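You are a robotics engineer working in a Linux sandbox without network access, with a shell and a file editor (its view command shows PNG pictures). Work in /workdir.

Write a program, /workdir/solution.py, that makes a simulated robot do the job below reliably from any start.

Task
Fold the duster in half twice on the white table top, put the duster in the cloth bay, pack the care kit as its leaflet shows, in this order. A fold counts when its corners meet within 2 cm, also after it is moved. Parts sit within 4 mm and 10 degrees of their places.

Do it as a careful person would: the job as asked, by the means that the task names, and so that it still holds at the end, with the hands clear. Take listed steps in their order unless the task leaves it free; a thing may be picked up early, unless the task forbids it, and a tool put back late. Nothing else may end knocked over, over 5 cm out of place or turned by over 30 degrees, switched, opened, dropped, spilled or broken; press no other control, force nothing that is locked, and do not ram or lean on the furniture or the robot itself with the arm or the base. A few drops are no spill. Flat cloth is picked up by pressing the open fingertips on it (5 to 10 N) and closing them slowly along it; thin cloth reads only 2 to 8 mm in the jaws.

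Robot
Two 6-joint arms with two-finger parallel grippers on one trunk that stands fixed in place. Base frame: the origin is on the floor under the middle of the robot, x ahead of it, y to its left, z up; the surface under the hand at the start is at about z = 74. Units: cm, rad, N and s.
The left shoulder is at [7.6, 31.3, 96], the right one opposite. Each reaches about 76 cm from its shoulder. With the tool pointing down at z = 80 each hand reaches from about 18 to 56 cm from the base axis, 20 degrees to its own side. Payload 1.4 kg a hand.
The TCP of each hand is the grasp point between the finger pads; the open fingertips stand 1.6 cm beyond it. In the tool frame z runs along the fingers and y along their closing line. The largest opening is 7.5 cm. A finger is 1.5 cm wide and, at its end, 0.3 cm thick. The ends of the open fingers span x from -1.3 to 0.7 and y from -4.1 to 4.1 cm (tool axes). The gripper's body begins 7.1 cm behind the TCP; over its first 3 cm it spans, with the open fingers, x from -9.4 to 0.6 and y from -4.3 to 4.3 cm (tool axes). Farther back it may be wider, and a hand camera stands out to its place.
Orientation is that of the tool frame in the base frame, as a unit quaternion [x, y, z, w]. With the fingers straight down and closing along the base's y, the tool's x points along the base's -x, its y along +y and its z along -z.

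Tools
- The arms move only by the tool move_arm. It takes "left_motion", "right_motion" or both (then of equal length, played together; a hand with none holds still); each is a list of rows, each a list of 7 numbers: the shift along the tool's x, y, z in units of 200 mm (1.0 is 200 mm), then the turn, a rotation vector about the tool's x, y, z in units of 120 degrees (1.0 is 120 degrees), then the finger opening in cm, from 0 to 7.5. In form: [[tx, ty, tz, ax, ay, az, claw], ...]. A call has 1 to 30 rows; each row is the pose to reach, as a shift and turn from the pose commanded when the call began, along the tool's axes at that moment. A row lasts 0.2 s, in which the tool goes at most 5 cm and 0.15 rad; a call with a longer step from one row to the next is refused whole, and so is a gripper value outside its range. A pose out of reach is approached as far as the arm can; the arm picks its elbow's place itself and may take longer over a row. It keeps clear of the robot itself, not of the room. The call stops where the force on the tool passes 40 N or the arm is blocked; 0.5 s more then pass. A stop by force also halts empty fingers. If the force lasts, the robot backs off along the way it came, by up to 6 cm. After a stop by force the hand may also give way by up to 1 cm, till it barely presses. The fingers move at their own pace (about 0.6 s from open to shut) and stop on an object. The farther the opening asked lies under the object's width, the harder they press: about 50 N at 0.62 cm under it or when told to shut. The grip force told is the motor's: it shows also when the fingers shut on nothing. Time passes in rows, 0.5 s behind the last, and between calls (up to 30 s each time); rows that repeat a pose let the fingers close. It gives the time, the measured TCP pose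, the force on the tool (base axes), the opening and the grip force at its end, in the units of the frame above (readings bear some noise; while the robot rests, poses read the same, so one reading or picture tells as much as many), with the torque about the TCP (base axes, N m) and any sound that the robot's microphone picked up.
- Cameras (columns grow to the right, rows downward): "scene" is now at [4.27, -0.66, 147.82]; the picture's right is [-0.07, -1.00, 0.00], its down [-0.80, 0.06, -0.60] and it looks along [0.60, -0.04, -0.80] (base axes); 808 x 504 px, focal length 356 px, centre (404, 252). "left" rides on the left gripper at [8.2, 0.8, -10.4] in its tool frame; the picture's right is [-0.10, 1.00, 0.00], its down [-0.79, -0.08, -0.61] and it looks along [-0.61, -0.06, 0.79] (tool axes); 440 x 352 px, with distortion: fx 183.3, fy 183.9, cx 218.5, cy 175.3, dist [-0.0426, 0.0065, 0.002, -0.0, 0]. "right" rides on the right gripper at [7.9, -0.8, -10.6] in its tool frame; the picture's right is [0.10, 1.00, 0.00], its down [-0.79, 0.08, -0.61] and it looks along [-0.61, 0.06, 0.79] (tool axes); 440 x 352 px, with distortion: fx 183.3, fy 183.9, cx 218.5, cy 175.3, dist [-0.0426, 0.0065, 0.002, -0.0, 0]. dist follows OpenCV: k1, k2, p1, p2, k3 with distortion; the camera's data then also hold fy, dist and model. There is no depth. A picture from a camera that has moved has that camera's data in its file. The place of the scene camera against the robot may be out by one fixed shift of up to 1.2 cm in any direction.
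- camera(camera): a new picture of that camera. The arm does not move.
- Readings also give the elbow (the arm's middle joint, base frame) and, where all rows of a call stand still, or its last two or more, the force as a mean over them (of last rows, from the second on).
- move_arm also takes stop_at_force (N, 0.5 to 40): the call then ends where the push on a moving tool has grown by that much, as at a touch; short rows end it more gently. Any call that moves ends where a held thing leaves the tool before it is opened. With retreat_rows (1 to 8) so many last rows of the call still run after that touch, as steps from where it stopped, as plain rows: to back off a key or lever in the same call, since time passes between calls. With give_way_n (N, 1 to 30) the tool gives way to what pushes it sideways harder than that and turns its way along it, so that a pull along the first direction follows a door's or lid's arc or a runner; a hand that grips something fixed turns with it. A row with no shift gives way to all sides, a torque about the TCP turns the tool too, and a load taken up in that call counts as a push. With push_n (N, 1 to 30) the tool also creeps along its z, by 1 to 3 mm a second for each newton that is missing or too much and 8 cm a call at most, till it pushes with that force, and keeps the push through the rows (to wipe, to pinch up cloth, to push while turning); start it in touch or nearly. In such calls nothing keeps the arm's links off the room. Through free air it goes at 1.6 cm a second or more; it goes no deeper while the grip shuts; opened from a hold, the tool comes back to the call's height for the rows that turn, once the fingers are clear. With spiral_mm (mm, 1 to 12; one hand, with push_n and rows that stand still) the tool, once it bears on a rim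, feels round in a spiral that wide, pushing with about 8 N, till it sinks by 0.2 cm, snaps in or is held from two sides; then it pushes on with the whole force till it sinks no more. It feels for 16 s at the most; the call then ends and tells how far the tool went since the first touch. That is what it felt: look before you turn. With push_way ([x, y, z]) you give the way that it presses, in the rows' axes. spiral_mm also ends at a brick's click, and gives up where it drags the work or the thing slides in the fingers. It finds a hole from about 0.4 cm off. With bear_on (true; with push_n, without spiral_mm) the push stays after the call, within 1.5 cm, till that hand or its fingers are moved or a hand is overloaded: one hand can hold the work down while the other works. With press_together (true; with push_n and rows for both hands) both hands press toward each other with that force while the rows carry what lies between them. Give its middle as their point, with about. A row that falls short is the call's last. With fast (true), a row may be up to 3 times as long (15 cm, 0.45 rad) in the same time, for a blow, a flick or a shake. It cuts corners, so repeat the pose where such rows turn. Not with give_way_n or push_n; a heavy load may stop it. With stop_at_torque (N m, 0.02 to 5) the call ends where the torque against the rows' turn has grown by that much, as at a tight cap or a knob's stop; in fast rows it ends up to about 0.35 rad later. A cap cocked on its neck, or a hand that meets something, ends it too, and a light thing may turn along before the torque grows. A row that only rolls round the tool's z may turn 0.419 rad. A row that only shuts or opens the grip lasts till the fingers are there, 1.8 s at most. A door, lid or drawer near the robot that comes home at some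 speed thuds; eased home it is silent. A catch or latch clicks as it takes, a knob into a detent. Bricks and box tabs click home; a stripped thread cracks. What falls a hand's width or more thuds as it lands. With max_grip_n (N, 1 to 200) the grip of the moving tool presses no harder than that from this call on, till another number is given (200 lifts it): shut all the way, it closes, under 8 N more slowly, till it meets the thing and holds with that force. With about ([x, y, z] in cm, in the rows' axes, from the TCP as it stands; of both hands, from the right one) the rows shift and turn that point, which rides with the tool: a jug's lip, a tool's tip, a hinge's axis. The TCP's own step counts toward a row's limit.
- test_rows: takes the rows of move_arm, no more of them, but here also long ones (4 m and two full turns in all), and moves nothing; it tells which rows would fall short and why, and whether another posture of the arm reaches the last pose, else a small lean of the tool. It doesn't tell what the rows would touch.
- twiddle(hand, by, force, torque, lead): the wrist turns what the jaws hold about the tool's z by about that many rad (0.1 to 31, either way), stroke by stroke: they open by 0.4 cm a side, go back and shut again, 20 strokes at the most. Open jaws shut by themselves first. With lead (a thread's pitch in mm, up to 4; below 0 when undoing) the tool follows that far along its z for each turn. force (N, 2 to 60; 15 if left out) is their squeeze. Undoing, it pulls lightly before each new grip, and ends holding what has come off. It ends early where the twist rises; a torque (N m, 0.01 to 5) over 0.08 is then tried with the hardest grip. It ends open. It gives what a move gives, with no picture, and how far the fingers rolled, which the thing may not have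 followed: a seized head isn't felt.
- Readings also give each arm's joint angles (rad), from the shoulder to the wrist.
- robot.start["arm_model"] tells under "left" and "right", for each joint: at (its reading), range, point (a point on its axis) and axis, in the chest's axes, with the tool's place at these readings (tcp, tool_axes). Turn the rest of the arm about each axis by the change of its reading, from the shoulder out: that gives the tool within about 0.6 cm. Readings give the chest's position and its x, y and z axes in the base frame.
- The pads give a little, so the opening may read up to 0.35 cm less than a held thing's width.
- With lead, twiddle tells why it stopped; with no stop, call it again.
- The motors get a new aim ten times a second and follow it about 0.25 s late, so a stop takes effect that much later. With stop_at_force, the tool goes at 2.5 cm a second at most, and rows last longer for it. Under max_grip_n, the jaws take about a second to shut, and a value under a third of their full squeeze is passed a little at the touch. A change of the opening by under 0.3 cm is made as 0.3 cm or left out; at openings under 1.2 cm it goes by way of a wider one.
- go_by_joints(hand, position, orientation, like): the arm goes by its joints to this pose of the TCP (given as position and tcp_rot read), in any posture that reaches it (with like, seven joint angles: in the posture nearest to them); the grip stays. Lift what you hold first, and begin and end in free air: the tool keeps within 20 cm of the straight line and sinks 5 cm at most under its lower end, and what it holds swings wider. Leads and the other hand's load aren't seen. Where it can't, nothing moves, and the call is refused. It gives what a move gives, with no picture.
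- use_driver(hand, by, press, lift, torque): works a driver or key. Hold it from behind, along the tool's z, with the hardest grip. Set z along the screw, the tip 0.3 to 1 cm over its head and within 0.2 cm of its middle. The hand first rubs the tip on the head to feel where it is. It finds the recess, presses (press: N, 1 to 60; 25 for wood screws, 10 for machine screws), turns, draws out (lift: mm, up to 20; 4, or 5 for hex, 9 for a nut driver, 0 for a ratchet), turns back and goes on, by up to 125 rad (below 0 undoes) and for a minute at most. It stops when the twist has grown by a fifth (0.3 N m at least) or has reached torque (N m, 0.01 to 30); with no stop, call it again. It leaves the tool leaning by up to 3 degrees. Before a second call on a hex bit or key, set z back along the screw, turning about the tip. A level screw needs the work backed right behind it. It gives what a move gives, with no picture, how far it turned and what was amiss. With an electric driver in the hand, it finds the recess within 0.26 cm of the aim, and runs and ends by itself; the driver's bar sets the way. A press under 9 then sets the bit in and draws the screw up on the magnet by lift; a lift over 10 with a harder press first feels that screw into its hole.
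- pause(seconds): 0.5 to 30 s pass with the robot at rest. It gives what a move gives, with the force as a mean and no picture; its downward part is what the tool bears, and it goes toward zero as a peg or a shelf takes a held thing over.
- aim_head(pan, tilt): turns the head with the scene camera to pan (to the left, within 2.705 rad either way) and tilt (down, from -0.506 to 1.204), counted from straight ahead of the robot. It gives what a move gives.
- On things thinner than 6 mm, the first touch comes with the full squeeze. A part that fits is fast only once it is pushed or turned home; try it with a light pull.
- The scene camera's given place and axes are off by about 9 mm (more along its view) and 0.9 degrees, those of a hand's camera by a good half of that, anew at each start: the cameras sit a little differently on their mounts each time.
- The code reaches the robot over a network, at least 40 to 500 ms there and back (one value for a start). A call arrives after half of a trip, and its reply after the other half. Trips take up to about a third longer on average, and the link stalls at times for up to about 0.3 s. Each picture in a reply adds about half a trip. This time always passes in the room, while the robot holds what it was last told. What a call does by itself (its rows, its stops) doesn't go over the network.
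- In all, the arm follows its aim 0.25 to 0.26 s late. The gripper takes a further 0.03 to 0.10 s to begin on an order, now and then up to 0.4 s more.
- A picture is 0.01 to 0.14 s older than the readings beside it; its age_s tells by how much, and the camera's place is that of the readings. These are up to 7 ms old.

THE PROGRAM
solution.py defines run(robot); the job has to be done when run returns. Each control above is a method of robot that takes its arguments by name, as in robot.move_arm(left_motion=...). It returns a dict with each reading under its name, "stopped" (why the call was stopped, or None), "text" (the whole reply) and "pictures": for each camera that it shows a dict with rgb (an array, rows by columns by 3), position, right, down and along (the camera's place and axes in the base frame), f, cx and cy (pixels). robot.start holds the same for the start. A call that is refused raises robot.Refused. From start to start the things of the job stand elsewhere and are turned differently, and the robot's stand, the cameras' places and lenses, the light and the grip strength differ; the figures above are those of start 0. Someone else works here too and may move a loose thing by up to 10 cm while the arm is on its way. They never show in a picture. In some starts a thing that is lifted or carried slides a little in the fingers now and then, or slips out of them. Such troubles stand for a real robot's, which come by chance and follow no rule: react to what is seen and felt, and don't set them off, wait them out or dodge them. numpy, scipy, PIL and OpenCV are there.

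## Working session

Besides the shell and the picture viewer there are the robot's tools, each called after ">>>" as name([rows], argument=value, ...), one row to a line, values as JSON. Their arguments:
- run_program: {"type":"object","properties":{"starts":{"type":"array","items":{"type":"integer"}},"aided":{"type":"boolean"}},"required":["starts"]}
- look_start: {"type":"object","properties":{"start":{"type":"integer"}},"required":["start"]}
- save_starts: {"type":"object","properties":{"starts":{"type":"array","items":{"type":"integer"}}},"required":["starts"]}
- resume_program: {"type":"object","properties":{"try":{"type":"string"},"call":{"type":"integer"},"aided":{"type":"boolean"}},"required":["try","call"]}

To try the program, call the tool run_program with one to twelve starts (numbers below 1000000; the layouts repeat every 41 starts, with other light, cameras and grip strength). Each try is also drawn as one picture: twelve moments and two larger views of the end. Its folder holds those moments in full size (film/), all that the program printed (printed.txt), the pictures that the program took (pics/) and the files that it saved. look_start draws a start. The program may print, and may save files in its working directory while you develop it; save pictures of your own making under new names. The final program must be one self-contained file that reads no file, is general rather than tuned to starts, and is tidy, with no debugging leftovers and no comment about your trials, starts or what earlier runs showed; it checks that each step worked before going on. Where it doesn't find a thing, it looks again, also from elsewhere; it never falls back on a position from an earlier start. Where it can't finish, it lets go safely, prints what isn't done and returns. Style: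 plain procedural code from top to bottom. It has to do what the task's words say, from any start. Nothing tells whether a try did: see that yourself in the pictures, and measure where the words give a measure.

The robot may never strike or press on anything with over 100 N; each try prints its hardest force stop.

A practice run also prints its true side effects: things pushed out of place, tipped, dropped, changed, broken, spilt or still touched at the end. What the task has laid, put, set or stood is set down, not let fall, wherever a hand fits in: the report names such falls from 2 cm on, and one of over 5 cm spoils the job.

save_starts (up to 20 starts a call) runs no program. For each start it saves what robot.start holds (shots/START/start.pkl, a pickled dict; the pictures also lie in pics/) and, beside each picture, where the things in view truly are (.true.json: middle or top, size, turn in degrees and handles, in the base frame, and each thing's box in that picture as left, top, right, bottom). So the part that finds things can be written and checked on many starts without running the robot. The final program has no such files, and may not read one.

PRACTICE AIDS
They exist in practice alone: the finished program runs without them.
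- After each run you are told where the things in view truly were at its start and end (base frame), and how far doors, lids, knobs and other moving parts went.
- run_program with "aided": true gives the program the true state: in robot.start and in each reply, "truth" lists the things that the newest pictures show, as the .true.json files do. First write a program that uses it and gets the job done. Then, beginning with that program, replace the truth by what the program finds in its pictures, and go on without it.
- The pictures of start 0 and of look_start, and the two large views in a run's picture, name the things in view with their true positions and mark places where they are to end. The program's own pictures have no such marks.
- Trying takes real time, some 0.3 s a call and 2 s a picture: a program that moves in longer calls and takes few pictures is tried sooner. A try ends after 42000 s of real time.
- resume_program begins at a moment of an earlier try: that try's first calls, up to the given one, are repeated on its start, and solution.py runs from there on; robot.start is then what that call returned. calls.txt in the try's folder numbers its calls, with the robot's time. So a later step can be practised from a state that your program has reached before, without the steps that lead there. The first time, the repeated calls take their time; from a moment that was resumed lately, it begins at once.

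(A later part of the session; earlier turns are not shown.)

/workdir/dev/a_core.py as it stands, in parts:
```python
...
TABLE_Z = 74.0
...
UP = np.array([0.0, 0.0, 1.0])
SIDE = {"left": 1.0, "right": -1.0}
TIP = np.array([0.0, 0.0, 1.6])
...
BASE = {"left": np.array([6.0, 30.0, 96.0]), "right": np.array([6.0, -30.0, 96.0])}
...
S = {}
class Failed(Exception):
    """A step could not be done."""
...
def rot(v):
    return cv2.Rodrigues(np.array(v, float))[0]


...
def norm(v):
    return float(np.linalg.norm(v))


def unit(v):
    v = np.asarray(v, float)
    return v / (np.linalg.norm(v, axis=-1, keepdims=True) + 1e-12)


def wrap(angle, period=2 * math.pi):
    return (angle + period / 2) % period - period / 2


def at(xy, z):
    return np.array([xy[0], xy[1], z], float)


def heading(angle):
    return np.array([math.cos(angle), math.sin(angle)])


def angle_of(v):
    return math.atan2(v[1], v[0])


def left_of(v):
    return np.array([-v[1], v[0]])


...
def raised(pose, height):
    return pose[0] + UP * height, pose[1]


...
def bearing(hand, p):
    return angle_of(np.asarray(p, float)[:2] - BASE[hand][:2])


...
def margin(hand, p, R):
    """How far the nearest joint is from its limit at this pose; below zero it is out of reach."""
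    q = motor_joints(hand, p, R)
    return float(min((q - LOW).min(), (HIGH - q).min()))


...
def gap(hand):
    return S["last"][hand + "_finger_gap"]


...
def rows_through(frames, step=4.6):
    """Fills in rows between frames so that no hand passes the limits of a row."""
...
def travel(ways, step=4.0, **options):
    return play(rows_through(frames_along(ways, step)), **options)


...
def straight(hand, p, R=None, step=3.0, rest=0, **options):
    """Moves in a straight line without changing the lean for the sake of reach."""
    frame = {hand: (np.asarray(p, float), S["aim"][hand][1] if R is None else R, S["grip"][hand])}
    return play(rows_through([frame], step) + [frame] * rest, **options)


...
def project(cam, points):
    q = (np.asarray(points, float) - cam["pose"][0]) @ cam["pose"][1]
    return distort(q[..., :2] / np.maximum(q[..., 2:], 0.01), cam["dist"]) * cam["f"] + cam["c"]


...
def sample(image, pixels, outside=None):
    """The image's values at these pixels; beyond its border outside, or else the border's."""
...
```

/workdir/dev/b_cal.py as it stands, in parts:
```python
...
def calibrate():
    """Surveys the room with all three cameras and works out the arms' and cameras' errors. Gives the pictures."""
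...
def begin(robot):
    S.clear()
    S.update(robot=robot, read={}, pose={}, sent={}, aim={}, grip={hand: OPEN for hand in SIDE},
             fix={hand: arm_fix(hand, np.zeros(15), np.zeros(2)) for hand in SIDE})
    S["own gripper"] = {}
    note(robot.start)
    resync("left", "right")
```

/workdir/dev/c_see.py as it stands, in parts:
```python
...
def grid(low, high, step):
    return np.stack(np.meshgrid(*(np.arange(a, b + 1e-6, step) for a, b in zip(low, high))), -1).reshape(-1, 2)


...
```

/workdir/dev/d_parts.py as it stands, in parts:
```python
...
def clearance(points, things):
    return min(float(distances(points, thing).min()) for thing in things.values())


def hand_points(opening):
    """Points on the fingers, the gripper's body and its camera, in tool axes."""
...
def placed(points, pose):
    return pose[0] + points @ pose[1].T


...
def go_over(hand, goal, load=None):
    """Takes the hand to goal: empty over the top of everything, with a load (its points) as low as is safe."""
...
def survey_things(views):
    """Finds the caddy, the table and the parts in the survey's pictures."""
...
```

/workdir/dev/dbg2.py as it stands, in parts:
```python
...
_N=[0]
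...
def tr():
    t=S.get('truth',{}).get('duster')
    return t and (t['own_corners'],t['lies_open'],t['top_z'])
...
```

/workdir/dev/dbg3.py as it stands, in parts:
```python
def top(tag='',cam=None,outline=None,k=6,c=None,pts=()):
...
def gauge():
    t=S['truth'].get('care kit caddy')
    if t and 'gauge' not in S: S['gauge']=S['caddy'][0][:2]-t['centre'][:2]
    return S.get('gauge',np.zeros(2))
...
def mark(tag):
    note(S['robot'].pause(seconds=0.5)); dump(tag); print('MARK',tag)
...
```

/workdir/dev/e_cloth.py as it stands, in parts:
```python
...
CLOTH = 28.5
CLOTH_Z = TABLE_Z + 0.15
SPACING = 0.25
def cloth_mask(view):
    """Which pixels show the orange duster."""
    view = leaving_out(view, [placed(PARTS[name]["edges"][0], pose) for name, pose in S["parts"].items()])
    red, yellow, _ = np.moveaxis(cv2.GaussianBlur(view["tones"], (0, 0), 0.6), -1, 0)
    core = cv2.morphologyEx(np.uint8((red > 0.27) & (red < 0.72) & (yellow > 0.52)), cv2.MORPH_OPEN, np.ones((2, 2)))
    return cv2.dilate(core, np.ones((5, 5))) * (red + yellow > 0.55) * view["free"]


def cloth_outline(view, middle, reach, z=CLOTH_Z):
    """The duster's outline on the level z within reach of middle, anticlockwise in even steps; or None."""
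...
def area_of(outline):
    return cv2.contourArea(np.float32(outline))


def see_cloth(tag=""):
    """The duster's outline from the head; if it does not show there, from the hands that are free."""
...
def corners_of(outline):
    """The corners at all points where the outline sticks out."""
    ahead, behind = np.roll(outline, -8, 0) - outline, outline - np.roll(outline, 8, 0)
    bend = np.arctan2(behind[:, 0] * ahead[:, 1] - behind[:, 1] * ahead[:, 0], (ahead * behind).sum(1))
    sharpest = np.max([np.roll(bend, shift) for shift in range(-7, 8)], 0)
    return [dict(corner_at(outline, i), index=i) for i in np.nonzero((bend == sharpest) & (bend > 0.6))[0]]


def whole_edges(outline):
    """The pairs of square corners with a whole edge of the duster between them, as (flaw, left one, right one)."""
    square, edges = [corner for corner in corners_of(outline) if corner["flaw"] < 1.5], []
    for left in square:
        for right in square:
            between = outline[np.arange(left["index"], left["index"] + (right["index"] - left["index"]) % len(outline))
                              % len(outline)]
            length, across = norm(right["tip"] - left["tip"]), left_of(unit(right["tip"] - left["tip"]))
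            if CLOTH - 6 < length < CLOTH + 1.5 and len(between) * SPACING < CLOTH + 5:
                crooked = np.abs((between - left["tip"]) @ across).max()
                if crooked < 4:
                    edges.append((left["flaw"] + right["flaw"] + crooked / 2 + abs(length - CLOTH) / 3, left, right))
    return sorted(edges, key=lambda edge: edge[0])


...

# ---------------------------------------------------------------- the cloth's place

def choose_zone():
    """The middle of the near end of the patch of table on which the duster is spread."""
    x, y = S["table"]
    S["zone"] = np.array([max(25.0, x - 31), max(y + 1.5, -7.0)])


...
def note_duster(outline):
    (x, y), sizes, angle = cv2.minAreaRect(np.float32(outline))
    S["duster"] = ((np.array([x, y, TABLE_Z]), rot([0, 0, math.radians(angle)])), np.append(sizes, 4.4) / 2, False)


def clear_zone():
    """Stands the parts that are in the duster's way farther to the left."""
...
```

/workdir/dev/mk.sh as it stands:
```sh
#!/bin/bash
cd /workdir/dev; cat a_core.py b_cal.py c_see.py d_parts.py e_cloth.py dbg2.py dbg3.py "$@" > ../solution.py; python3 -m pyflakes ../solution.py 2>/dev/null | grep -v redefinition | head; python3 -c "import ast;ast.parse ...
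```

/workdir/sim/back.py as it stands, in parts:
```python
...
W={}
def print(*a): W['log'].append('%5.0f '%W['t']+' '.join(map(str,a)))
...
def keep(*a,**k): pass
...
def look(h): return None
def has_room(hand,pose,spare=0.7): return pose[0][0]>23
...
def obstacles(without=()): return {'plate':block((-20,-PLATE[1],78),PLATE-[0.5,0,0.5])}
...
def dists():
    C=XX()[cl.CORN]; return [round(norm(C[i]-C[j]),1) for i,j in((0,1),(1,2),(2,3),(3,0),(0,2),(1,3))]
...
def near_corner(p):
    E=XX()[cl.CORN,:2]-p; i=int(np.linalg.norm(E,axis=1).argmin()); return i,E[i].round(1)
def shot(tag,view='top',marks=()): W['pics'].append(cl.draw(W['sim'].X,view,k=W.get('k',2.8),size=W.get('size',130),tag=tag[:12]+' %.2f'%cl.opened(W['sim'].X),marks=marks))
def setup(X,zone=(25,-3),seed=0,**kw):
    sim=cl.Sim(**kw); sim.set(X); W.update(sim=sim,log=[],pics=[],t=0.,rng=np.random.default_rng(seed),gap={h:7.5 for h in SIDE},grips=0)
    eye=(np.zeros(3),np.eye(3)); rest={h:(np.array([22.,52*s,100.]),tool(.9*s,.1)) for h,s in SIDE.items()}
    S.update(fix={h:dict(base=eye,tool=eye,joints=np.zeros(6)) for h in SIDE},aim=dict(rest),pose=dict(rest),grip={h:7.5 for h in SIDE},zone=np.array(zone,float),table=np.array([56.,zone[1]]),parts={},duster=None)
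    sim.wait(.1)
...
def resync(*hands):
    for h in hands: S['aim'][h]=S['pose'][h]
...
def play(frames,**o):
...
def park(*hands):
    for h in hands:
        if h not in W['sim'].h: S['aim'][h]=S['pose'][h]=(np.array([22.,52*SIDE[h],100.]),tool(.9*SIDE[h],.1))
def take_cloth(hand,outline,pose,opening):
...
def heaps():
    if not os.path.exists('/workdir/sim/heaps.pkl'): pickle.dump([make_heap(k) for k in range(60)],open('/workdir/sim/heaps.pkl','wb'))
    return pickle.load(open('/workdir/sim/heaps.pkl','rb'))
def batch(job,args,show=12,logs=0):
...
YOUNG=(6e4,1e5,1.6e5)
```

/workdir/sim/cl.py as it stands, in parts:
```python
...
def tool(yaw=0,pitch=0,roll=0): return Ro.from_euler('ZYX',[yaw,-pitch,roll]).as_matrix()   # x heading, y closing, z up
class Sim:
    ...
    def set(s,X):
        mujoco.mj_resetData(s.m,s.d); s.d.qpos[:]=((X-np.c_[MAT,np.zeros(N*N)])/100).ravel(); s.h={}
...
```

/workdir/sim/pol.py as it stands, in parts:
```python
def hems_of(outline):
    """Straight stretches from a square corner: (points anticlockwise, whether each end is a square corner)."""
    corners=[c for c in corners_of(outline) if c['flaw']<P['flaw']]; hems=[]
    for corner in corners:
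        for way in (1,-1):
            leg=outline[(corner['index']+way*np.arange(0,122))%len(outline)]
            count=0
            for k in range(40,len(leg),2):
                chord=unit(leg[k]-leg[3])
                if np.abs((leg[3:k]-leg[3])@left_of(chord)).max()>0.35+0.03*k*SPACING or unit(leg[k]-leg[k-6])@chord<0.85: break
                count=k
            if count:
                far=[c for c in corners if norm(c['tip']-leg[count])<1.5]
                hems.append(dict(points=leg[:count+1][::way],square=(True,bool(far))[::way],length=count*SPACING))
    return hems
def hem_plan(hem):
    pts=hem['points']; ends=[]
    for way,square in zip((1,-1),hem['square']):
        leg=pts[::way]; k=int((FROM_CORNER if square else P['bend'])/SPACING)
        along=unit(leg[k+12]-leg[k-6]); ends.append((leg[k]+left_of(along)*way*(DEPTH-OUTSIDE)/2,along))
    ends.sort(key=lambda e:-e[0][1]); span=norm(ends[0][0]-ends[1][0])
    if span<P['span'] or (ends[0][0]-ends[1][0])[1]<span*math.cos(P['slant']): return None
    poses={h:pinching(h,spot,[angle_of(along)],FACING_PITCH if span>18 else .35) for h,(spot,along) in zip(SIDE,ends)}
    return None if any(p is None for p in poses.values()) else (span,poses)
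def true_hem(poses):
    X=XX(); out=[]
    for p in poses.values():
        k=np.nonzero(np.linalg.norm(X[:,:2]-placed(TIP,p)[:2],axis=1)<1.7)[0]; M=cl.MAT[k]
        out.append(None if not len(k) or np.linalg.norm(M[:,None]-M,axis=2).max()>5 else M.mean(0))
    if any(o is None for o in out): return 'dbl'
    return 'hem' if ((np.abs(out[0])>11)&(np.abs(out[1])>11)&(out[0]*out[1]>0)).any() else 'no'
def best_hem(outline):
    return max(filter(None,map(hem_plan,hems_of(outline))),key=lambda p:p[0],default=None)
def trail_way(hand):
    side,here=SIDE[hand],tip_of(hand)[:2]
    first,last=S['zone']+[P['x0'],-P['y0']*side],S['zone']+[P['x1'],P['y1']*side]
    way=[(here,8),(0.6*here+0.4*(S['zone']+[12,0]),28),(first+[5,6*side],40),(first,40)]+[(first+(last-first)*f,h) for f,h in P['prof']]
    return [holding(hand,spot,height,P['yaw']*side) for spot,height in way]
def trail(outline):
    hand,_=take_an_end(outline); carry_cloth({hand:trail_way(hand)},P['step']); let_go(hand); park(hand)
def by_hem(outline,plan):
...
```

```bash
cd /workdir/dev; cp e_cloth.py e_cloth_v2.py; python3 - <<'E'
src=open('e_cloth_v2.py').read()
head=src[:src.index("def whole_edges")]
tail=src[src.index("# ---------------------------------------------------------------- the cloth's place"):]
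mid='''def hems_of(outline):
    """The straight stretches that begin at a square corner: their points anticlockwise, and which ends are square."""
    square, hems = [corner for corner in corners_of(outline) if corner["flaw"] < 1.3], []
    for corner in square:
        for way in (1, -1):
            leg, count = outline[(corner["index"] + way * np.arange(122)) % len(outline)], 0
            for k in range(40, len(leg), 2):
                chord = unit(leg[k] - leg[3])
                if np.abs((leg[3:k] - leg[3]) @ left_of(chord)).max() > 0.6 + 0.06 * k * SPACING or \\
                        unit(leg[k] - leg[k - 8]) @ chord < 0.75:
                    break
                count = k
            if count:
                far = next((one for one in square if one is not corner and norm(one["tip"] - leg[count]) < 2.5), None)
                hems.append({"points": leg[:count + 1][::way], "ends": (corner, far)[::way]})
    return hems


def corner_in(view, corner, reach, z=CLOTH_Z):
    """Fits a right angle to the duster in a close picture, within reach of this corner. Gives it, or None."""
    steps = np.arange(-reach - 6, reach + 6, 0.1)
    pixels = project(view, np.stack(np.broadcast_arrays(corner["tip"][0] + steps, corner["tip"][1] + steps[:, None], z), -1))
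    free = sample(view["free"], pixels, 0)
    inside = cv2.GaussianBlur((2 * sample(np.float32(cloth_mask(view)), pixels, 0) - 1) * free, (0, 0), 2.0)
    shifts, best = grid((-reach, -reach), (reach, reach), 0.1), (0.55, None)
    lengths, depths = grid((0.8, -0.75), (4.4, 0.75), 0.3).T
    for turn in np.arange(-0.36, 0.37, 0.06):
        a, b = (heading(angle_of(corner["inward"]) + turn + side * math.pi / 4) for side in (1, -1))
        probes = np.vstack([np.outer(lengths, a) + np.outer(depths, b), np.outer(lengths, b) + np.outer(depths, a)])
        scores = (sample(inside, (shifts[:, None] + probes - steps[0]) / 0.1) * np.tile(np.sign(depths), 2)).mean(1)
        scores -= 0.02 * np.linalg.norm(shifts, axis=1) + 0.05 * abs(turn)
        if scores.max() > best[0]:
            best = (scores.max(), dict(corner, tip=corner["tip"] + shifts[scores.argmax()], inward=unit(a + b)))
    found = best[1] or corner  # DEV
    keep(view, view["name"] + "_corner", [at(found["tip"] + 3 * k * heading(angle_of(found["inward"]) + s * math.pi / 4), z) for k in (0, 1) for s in (1, -1)])  # DEV
    print("corner", view["name"], "%.2f" % best[0], corner["tip"], found["tip"] - corner["tip"], "%.2f" % wrap(angle_of(found["inward"]) - angle_of(corner["inward"])), near_corner(found["tip"]))  # DEV
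    return best[1]


def rectangle_of(outline):
    """The rectangle round an outline: its middle, the side's direction nearest to the left, the sizes along and across."""
    middle, sizes, angle = cv2.minAreaRect(np.float32(outline))
    along = heading(wrap(math.radians(angle) - math.pi / 2, math.pi / 2) + math.pi / 2)
    swapped = int(abs(along @ heading(math.radians(angle))) < 0.5)
    return np.array(middle), along, sizes[swapped], sizes[1 - swapped]


# ---------------------------------------------------------------- holding the duster

# A scoop has one fingertip on the table this far outside an edge and the other on the cloth this far inside.
OUTSIDE, DEPTH = 1.2, 4.0
# The hands face each other over the edge that they hold, this far in from its corners.
FROM_CORNER, FACING_PITCH = 2.4, 0.2


class LostHold(Exception):
    """The duster is not in the fingers as it should be."""


def has_cloth(hand):
    return S["grip"][hand] == 0 and gap(hand) > 0.07


def tip_of(hand):
    return placed(TIP, S["pose"][hand])


def holding(hand, spot, height, R, towards=None):
    """The pose with the fingertips at this height over spot, leaning outwards as far as the reach needs."""
    tip = at(spot, TABLE_Z + height)
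    axis = at(left_of(heading(bearing(hand, spot)) if towards is None else towards), 0)
    for lean in np.arange(0, 1.2, 0.04):
        leant = rot(-lean * axis) @ R
        if margin(hand, tip - leant @ TIP, leant) > 0.1:
            break
    return tip - leant @ TIP, leant


def pinching(hand, spot, yaws, pitch):
    """The first pose with both fingertips on spot, closing across one of yaws and clear of everything; or None."""
    things = obstacles(("duster",))
    for yaw in yaws:
        for lean in sorted(np.arange(-0.5, 0.75, 0.1), key=lambda lean: abs(lean - pitch - 0.01)):
            R = tool(yaw, lean)
            pose = (at(spot, TABLE_Z + 0.7 * abs(math.sin(lean))) - R @ TIP, R)
            if min(margin(hand, *raised(pose, up)) for up in (0, 5)) > 0.08 and \\
                    clearance(placed(hand_points(5.5), raised(pose, 0.3)), things) > 0.6 and has_room(hand, pose):
                return pose
    return None


def press(frames, force):
    """Runs the rows with the fingertips pressed on what lies under them."""
    down = np.mean([R.T @ -UP for _, R, _ in frames[0].values()], 0)
    return play(frames, push_n=force, push_way=[float(v) for v in unit(down)])


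def pinch(poses, opening, inward=None, force=6):
    """Pinches up the cloth under these poses and lifts it a little. Where a hand has an inward direction, its finger
    on that side keeps its place. A pressed arm gives outwards, so it is drawn back by as much."""
    play(rows_through([{hand: (*raised(pose, up), opening) for hand, pose in poses.items()} for up in (3.0, 1.5, 0.6)], 3.0))
    down = {hand: tip_of(hand) - placed(TIP, pose) for hand, pose in poses.items()}  # DEV
    for waits, sag in ((5, 0.018), (1, 0.0), (1, 0.0)):
        opening = min(opening, max(map(gap, poses)))
        openings = [opening] * waits + list(np.arange(opening - 0.4, 0.5, -0.4)) + [0] * 2
        frames = [{} for _ in openings]
        for hand in poses:
            p, R = S["aim"][hand]
            back, along = sag * (BASE[hand] - p)[:2], (inward or {}).get(hand, np.zeros(2))
            for k, now in enumerate(openings):
                shift = back * np.clip((k - 1) / 4, 0, 1) + along * (opening - now) / 2
                frames[k][hand] = (p + at(shift, -0.04 * (k + 1)), R, float(now))
        if press(frames, force):
            break
    S["grip"].update({hand: 0 for hand in poses})
    got = {hand: tip_of(hand) - placed(TIP, pose) for hand, pose in poses.items()}  # DEV
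    play(rows_through([{hand: (*raised(S["aim"][hand], 4.0), 0) for hand in poses}] * 2, 2.0))
    resync(*poses)
    for hand in poses: print("   pinch", hand, placed(TIP, poses[hand])[:2], "down", down[hand], "got", got[hand], "gap", gap(hand), near_corner(tip_of(hand)[:2]))  # DEV


def hover(hand, pose, opening):
    """Takes the open hand to just over this pose."""
    S["grip"][hand] = opening
    if pose is None or not go_over(hand, raised(pose, 5.0)):
        raise LostHold


def carry_cloth(ways, step=3.0):
    """Takes the hands that hold the duster along their ways."""
    whole = travel(ways, step)
    if not whole and all(map(has_cloth, ways)):
        travel({hand: way[-1:] for hand, way in ways.items()}, step)
    if not all(map(has_cloth, ways)):
        raise LostHold


def abreast(stations, span):
    """The ways of both hands, facing each other, through stations (x from the zone's near end, height)."""
    pitch = max(FACING_PITCH, 1.05 - 0.045 * span)
    return {hand: [holding(hand, S["zone"] + [x, side * span / 2], height, tool(-side * math.pi / 2, pitch), heading(0))
                   for x, height in stations] for hand, side in SIDE.items()}


def let_go(*hands):
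    """Opens the fingers close over the table and lifts them off the cloth."""
    play([{hand: (*raised(S["aim"][hand], 0.05 * k), opening) for hand in hands}
          for k, opening in enumerate([0.6, 1.2, 1.8, 2.4, 3.0, 3.0], 1)])
    travel({hand: [raised(S["aim"][hand], 7.0)] for hand in hands}, step=2.5)


def withdraw():
    """Takes both hands up and apart, then out of the head's view."""
    travel({hand: [(S["aim"][hand][0] + [max(0.0, 28 - S["aim"][hand][0][0]), 8 * side, 7], S["aim"][hand][1])]
            for hand, side in SIDE.items() if abs(S["aim"][hand][0][1]) < 40} or {"left": [S["aim"]["left"]]})
    park("left", "right")


def lay_aside():
    """After a mishap: lays down in the zone what a hand still holds, and takes the hands away."""
    resync(*SIDE)
    holders = [hand for hand in SIDE if has_cloth(hand)]
    if len(holders) == 2:
        travel(abreast([(2, 20), (20, 2)], max(13.0, norm(tip_of("left") - tip_of("right")) - 1)))
    for hand in SIDE:
        if hand not in holders:
            S["grip"][hand] = 3.0
            if S["aim"][hand][0][2] < 97 or abs(S["aim"][hand][0][1]) < 40:
                straight(hand, S["aim"][hand][0] + [0, 6 * SIDE[hand], 6])
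            park(hand)
    if len(holders) == 1 and tip_of(holders[0])[2] > TABLE_Z + 5:
        travel({holders[0]: trailing_way(holders[0])})
    if holders:
        let_go(*holders)
    withdraw()


# ---------------------------------------------------------------- spreading the duster

def trailing_way(hand):
    """A way that lifts the duster off the table and draws it across the zone, so that its farthest corner trails."""
    side, here = SIDE[hand], tip_of(hand)[:2]
    first, last = S["zone"] + [7, -16 * side], S["zone"] + [14, 18 * side]
    way = [(here, 8), (0.6 * here + 0.4 * (S["zone"] + [12, 0]), 28), (first + [2, 6 * side], 39), (first, 39),
           (0.9 * first + 0.1 * last, 34), (0.1 * first + 0.9 * last, 4), (last, 2)]
    return [holding(hand, spot, height, tool(-0.7 * side, 0.3)) for spot, height in way]


def laying(length, end):
    """Stations (way gone, height) that lay out cloth hanging by this length, down to the height end."""
    return [(0, length + 2), (1.5, length - 1.5), (5, length - 2.5), (length + 4 - end, end + 0.5), (length + 6 - end, end)]


def hem_holds(outline):
    """Ways to take a straight stretch near both its ends, as (merit, {hand: (spot, yaws)})."""
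    holds = []
    for hem in hems_of(outline):
        ends = []
        for way, corner in zip((1, -1), hem["ends"]):
            leg, k = hem["points"][::way], round((FROM_CORNER if corner else 3.0) / SPACING)
            along = unit(leg[k + 14] - leg[k - 4])
            ends.append((leg[k] + left_of(along) * way * 2.8, angle_of(along) + np.array([0, 0.3, -0.3, 0.6, -0.6])))
        merit = 12 + sum(4 - 1.5 * corner["flaw"] for corner in hem["ends"] if corner)
        holds.append((merit + norm(ends[0][0] - ends[1][0]), dict(zip(SIDE, ends))))
    return holds


def end_holds(outline):
    """Ways to take two points that stick out, the farther apart, the squarer and the nearer the better."""
    corners, middle, holds = corners_of(outline), outline.mean(0), []
    for pair in ((a, b) for a in corners for b in corners if norm(a["tip"] - b["tip"]) > 17):
        ends = []
        for corner, other in (pair, pair[::-1]):
            along = unit(other["tip"] - corner["tip"])
            inward = unit(corner["inward"] + 0.3 * along)
            ends.append((corner["tip"] + 2.7 * inward, [angle_of(inward + weight * along) for weight in (0.5, 2, 9)]))
        merit = min(norm(pair[0]["tip"] - pair[1]["tip"]), 30) - sum(
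            4 * min(corner["flaw"], 1.5) + 0.3 * (corner["tip"] - middle)[0] for corner in pair)
        holds.append((merit, dict(zip(SIDE, ends))))
    return holds


def take_at(hand, pose):
    """Pinches up the duster at this pose, if the hand's camera still shows it there."""
    spot = placed(TIP, pose)[:2]
    for opening in (5.2, 6.0, 7.0):
        hover(hand, pose, opening) if opening < 6 else straight(hand, *raised(pose, 5.0))
        seen = cloth_outline(look(hand), spot, 9)
        if seen is None or cv2.pointPolygonTest(np.float32(seen), tuple(spot), True) < -2:
            break
        pinch({hand: pose}, opening)
        if has_cloth(hand):
            return
        S["grip"][hand] = opening
    raise LostHold


def lift_between(x, length, span):
    """Lifts the duster by both hands till it hangs free at this distance from the zone's near end."""
    here = (tip_of("left") + tip_of("right"))[0] / 2 - S["zone"][0]
    carry_cloth(abreast([(0.7 * here + 0.3 * x, 14), (0.1 * here + 0.9 * x, length + 3), (x, length + 3)], span))


def lay_out():
    """Lifts the duster by both hands, draws it taut between them and lays it down going away from the robot."""
    span, length = max(norm(tip_of("left") - tip_of("right")) - 1, 13.0), CLOTH - 1
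    lift_between(-2, length, span)
    while span - norm(tip_of("left") - tip_of("right")) < 1.2 and span < 40:
        span += 2.5
        carry_cloth(abreast([(-2, length + 3)], span))
    span = norm(tip_of("left") - tip_of("right"))
    print("taut at", round(span, 1), gap("left"), gap("right"), [near_corner(tip_of(h)[:2]) for h in SIDE], tr())  # DEV
    carry_cloth(abreast([(x - 2, height) for x, height in laying(length - 6 * (span > 31), 2.0)], span))
    let_go("left", "right")


def spread_more(outline, chance):
    """Takes the duster at two places and lays it out between them; chance varies the choice. Where no two places
    are in reach, one hand draws it across the zone."""
    holds = [(merit + chance * S["dice"].normal(), hold) for merit, hold in hem_holds(outline) + end_holds(outline)]
    for merit, hold in sorted(holds, key=lambda entry: -entry[0]):
        between = hold["left"][0] - hold["right"][0]
        if norm(between) > 12.5 and unit(between)[1] > 0.5:
            pitch = max(FACING_PITCH, 1.05 - 0.045 * norm(between))
            poses = {hand: pinching(hand, *hold[hand], pitch) for hand in SIDE}
            if all(poses.values()):
                top("hold", pts=[hold[hand][0] for hand in SIDE], outline=outline); print("HOLD %.1f" % merit, len(hold["left"][1]))  # DEV
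                for hand in SIDE:
                    take_at(hand, poses[hand])
                return lay_out()
    middle = outline.mean(0)
    for end in sorted(corners_of(outline), key=lambda end: chance * S["dice"].normal() - norm(end["tip"] - middle)):
        inward = unit(end["inward"] + unit(middle - end["tip"]))
        for hand in sorted(SIDE, key=lambda hand: norm(end["tip"] - BASE[hand][:2]) + 15 * SIDE[hand] * inward[1]):
            pose = pinching(hand, end["tip"] + 2.7 * inward, angle_of(inward) + np.array([0, 0.5, -0.5, math.pi, 1, -1]), 0.1)
            if pose is not None:
                top("trail", pts=[placed(TIP, pose)[:2]], outline=outline)  # DEV
                take_at(hand, pose)
                carry_cloth({hand: trailing_way(hand)}, 3.5)
                return let_go(hand)
    raise Failed("the duster lies out of reach")


# ---------------------------------------------------------------- folding

def near_edge(outline):
    """The square corners, by hand, at both ends of a whole edge that faces the robot; or None."""
    for hem in hems_of(outline):
        if all(hem["ends"]) and max(corner["flaw"] for corner in hem["ends"]) < 1.1:
            between = hem["ends"][0]["tip"] - hem["ends"][1]["tip"]
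            if CLOTH - 3.5 < norm(between) < CLOTH + 1.5 and unit(between)[1] > 0.65:
                return dict(zip(SIDE, hem["ends"]))
    return None


def scooping(hand, corner, pitch):
    """The pose for scooping up the edge that faces the robot next to this corner, and the way into the cloth."""
    along, inward = (heading(angle_of(corner["inward"]) + turn * SIDE[hand]) for turn in (-math.pi / 4, math.pi / 4))
    spot = corner["tip"] + along * FROM_CORNER + inward * (DEPTH - OUTSIDE) / 2
    return pinching(hand, spot, [angle_of(along)], pitch), inward


def scoop_edge(corners, pitch, z=CLOTH_Z):
    """Both hands scoop up the edge between these corners; their cameras aim them."""
    for hand, corner in corners.items():
        hover(hand, scooping(hand, corner, pitch)[0], DEPTH + OUTSIDE)
    hands = list(SIDE)
    for _ in range(3):
        seen = {hand: corner_in(look(hand), corners[hand], 2.5, z) for hand in hands}
        plans = {hand: corner and scooping(hand, corner, pitch) for hand, corner in seen.items()}
        if not all(plan and plan[0] for plan in plans.values()):
            break
        pinch({hand: pose for hand, (pose, _) in plans.items()}, DEPTH + OUTSIDE,
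              {hand: inward for hand, (_, inward) in plans.items()})
        hands = [hand for hand in SIDE if not has_cloth(hand)]
        if not hands:
            return
        play(rows_through([{hand: (*raised(plans[hand][0], 5.0), DEPTH + OUTSIDE) for hand in hands}] * 3))
    raise LostHold


'''
open('e_cloth.py','w').write(head+mid+tail)
E
cat > i0.py <<'E'

def release_rows(steps, out):
    """steps: (outwards, up, opening)"""
    start = {hand: S["aim"][hand] for hand in SIDE}
    play([{hand: (p + at(out * x, up), R, w) for hand, (p, R) in start.items()} for x, up, w in steps])


def release_test(variant):
    span, length = CLOTH - 2 * FROM_CORNER, CLOTH - DEPTH + 1
    lift_between(-2, length, span)
    low = (0.8, 0.8, 0.6, 3.0, 0.8, 1.6)[variant]
    stations = [(x - 4, h) for x, h in laying(length, 3.0)]
    carry_cloth(abreast(stations + [(stations[-1][0] + 2, low)] * 2, span))
    out = heading(0)
    for hand in SIDE: keep(look(hand), hand + '_low')
    tips = {h: tip_of(h) for h in SIDE}
    print('LOW', variant, tips, [round(math.asin(S['aim'][h][1][0, 2]), 2) for h in SIDE], tr())
    ramp = [0.7, 1.4, 2.1, 2.8]
    if variant in (0, 3):
        release_rows([(0, 0, 3.6)] * 4, out); rest = 0
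    elif variant in (1, 5):
        release_rows([(-w / 2, 0, w) for w in ramp + [2.8] * 2], out); rest = 7.0
    elif variant == 2:
        release_rows([(w / 2, 0, w) for w in ramp + [2.8] * 2], out); rest = 4.5
    else:
        release_rows([(0, 0, 3.6)] * 4, out); rest = 6.0
    for hand in SIDE: keep(look(hand), hand + '_open')
    print('OPEN', tr())
    w = S['grip']['left']
    if rest: release_rows([(x, 0, w) for x in np.arange(0.8, rest + 0.5, 0.8)], out)
    travel({hand: [raised(S["aim"][hand], 6.0)] for hand in SIDE}, 2.5)
    for hand in SIDE: keep(look(hand), hand + '_free')
    C = np.array(tr()[0]); C[:, :2] += gauge()
    far = {h: C[np.linalg.norm(C[:, :2] - tips[h][:2] - [3, 2.4 * SIDE[h]], axis=1).argmin()] for h in SIDE}
    print('RELEASE', variant, 'corner-tip', [(far[h] - at(tips[h], 74)).round(1) for h in SIDE], dists(), tr()[1:])


def run(robot):
    begin(robot)
    survey_things(calibrate())
    choose_zone(); park('left', 'right'); print('zone', S['zone'], S['table'])
    S['dice'] = np.random.default_rng(0)
    try:
        note_duster(see_cloth('start'))
        clear_zone()
        t0, variant, steps = S['last']['time'], int(S['table'][0] * 2 + S['table'][1] * 2) % 6, 0
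        while S['last']['time'] < t0 + 420:
            try:
                withdraw()
                outline = see_cloth('loop')
                note_duster(outline)
                edge = area_of(outline) > 450 and near_edge(outline)
                if edge and all(scooping(hand, corner, FACING_PITCH)[0] for hand, corner in edge.items()):
                    print('EDGE after', steps, [near_corner(c['tip']) for c in edge.values()])
                    if steps: mark('edge%d' % _N[0])
                    scoop_edge(edge, FACING_PITCH); steps = 0
                    variant = (variant + 1) % 6
                    release_test(variant)
                else:
                    steps += 1
                    spread_more(outline, 0.7 * (steps - 1))
            except LostHold:
                print('LOST', gap('left'), gap('right')); lay_aside(); steps += 1
    except Failed as e:
        print('FAILED', e)
E
./mk.sh i0.py
```

```text
(no output)
```

```bash
cd /workdir/sim; cat >> back.py <<'E'
def top(tag='',pts=(),outline=None): shot(tag,marks=pts)
def mark(t): pass
def corner_in(view,corner,reach,z=0): return corner
def hover(hand,pose,opening):
    if pose is None: raise LostHold
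    S['grip'][hand]=opening; S['aim'][hand]=S['pose'][hand]=raised(pose,5.0)
def pinch(poses,opening,inward=None,force=6):
    for h,pose in poses.items():
        try: take_cloth(h,cloth_outline(),pose,opening)
        except LostHold: S['grip'][h]=0; W['gap'][h]=0
E
cat > x4.py <<'E'
exec(open('back.py').read())
import time,sys; t=time.time(); H=heaps()
def episode(k,steps=8):
    setup(H[k],seed=k,young=YOUNG[k%3],zone=((25,-3),(35,0))[k%2]); S['dice']=np.random.default_rng(k)
    if k%2: W['sim'].set(W['sim'].X+[6,0,0])
    for n in range(steps+1):
        withdraw(); outline=cloth_outline(); edge=area_of(outline)>450 and near_edge(outline)
        if edge and all(scooping(h,c,FACING_PITCH)[0] for h,c in edge.items()):
            shot('done'); return n,all(norm(near_corner(c['tip'])[1])<1 for c in edge.values())
        if n==steps: break
        try: spread_more(outline,.7*n)
        except LostHold: shot('lost'); lay_aside()
    shot('end'); return None
a,b=map(int,sys.argv[1:3])
out=batch(episode,range(a,b)); builtins.print([o[0] for o in out],time.time()-t)
E
timeout 550 python3 x4.py 0 4
```

```text
[(2, True), None, (2, True), (6, True)] 66.04716181755066
```

```bash
cd /workdir/sim; (timeout 1500 python3 x4.py 4 28 > /tmp/x4.log 2>&1 &) ; echo started
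```

```text
started
```

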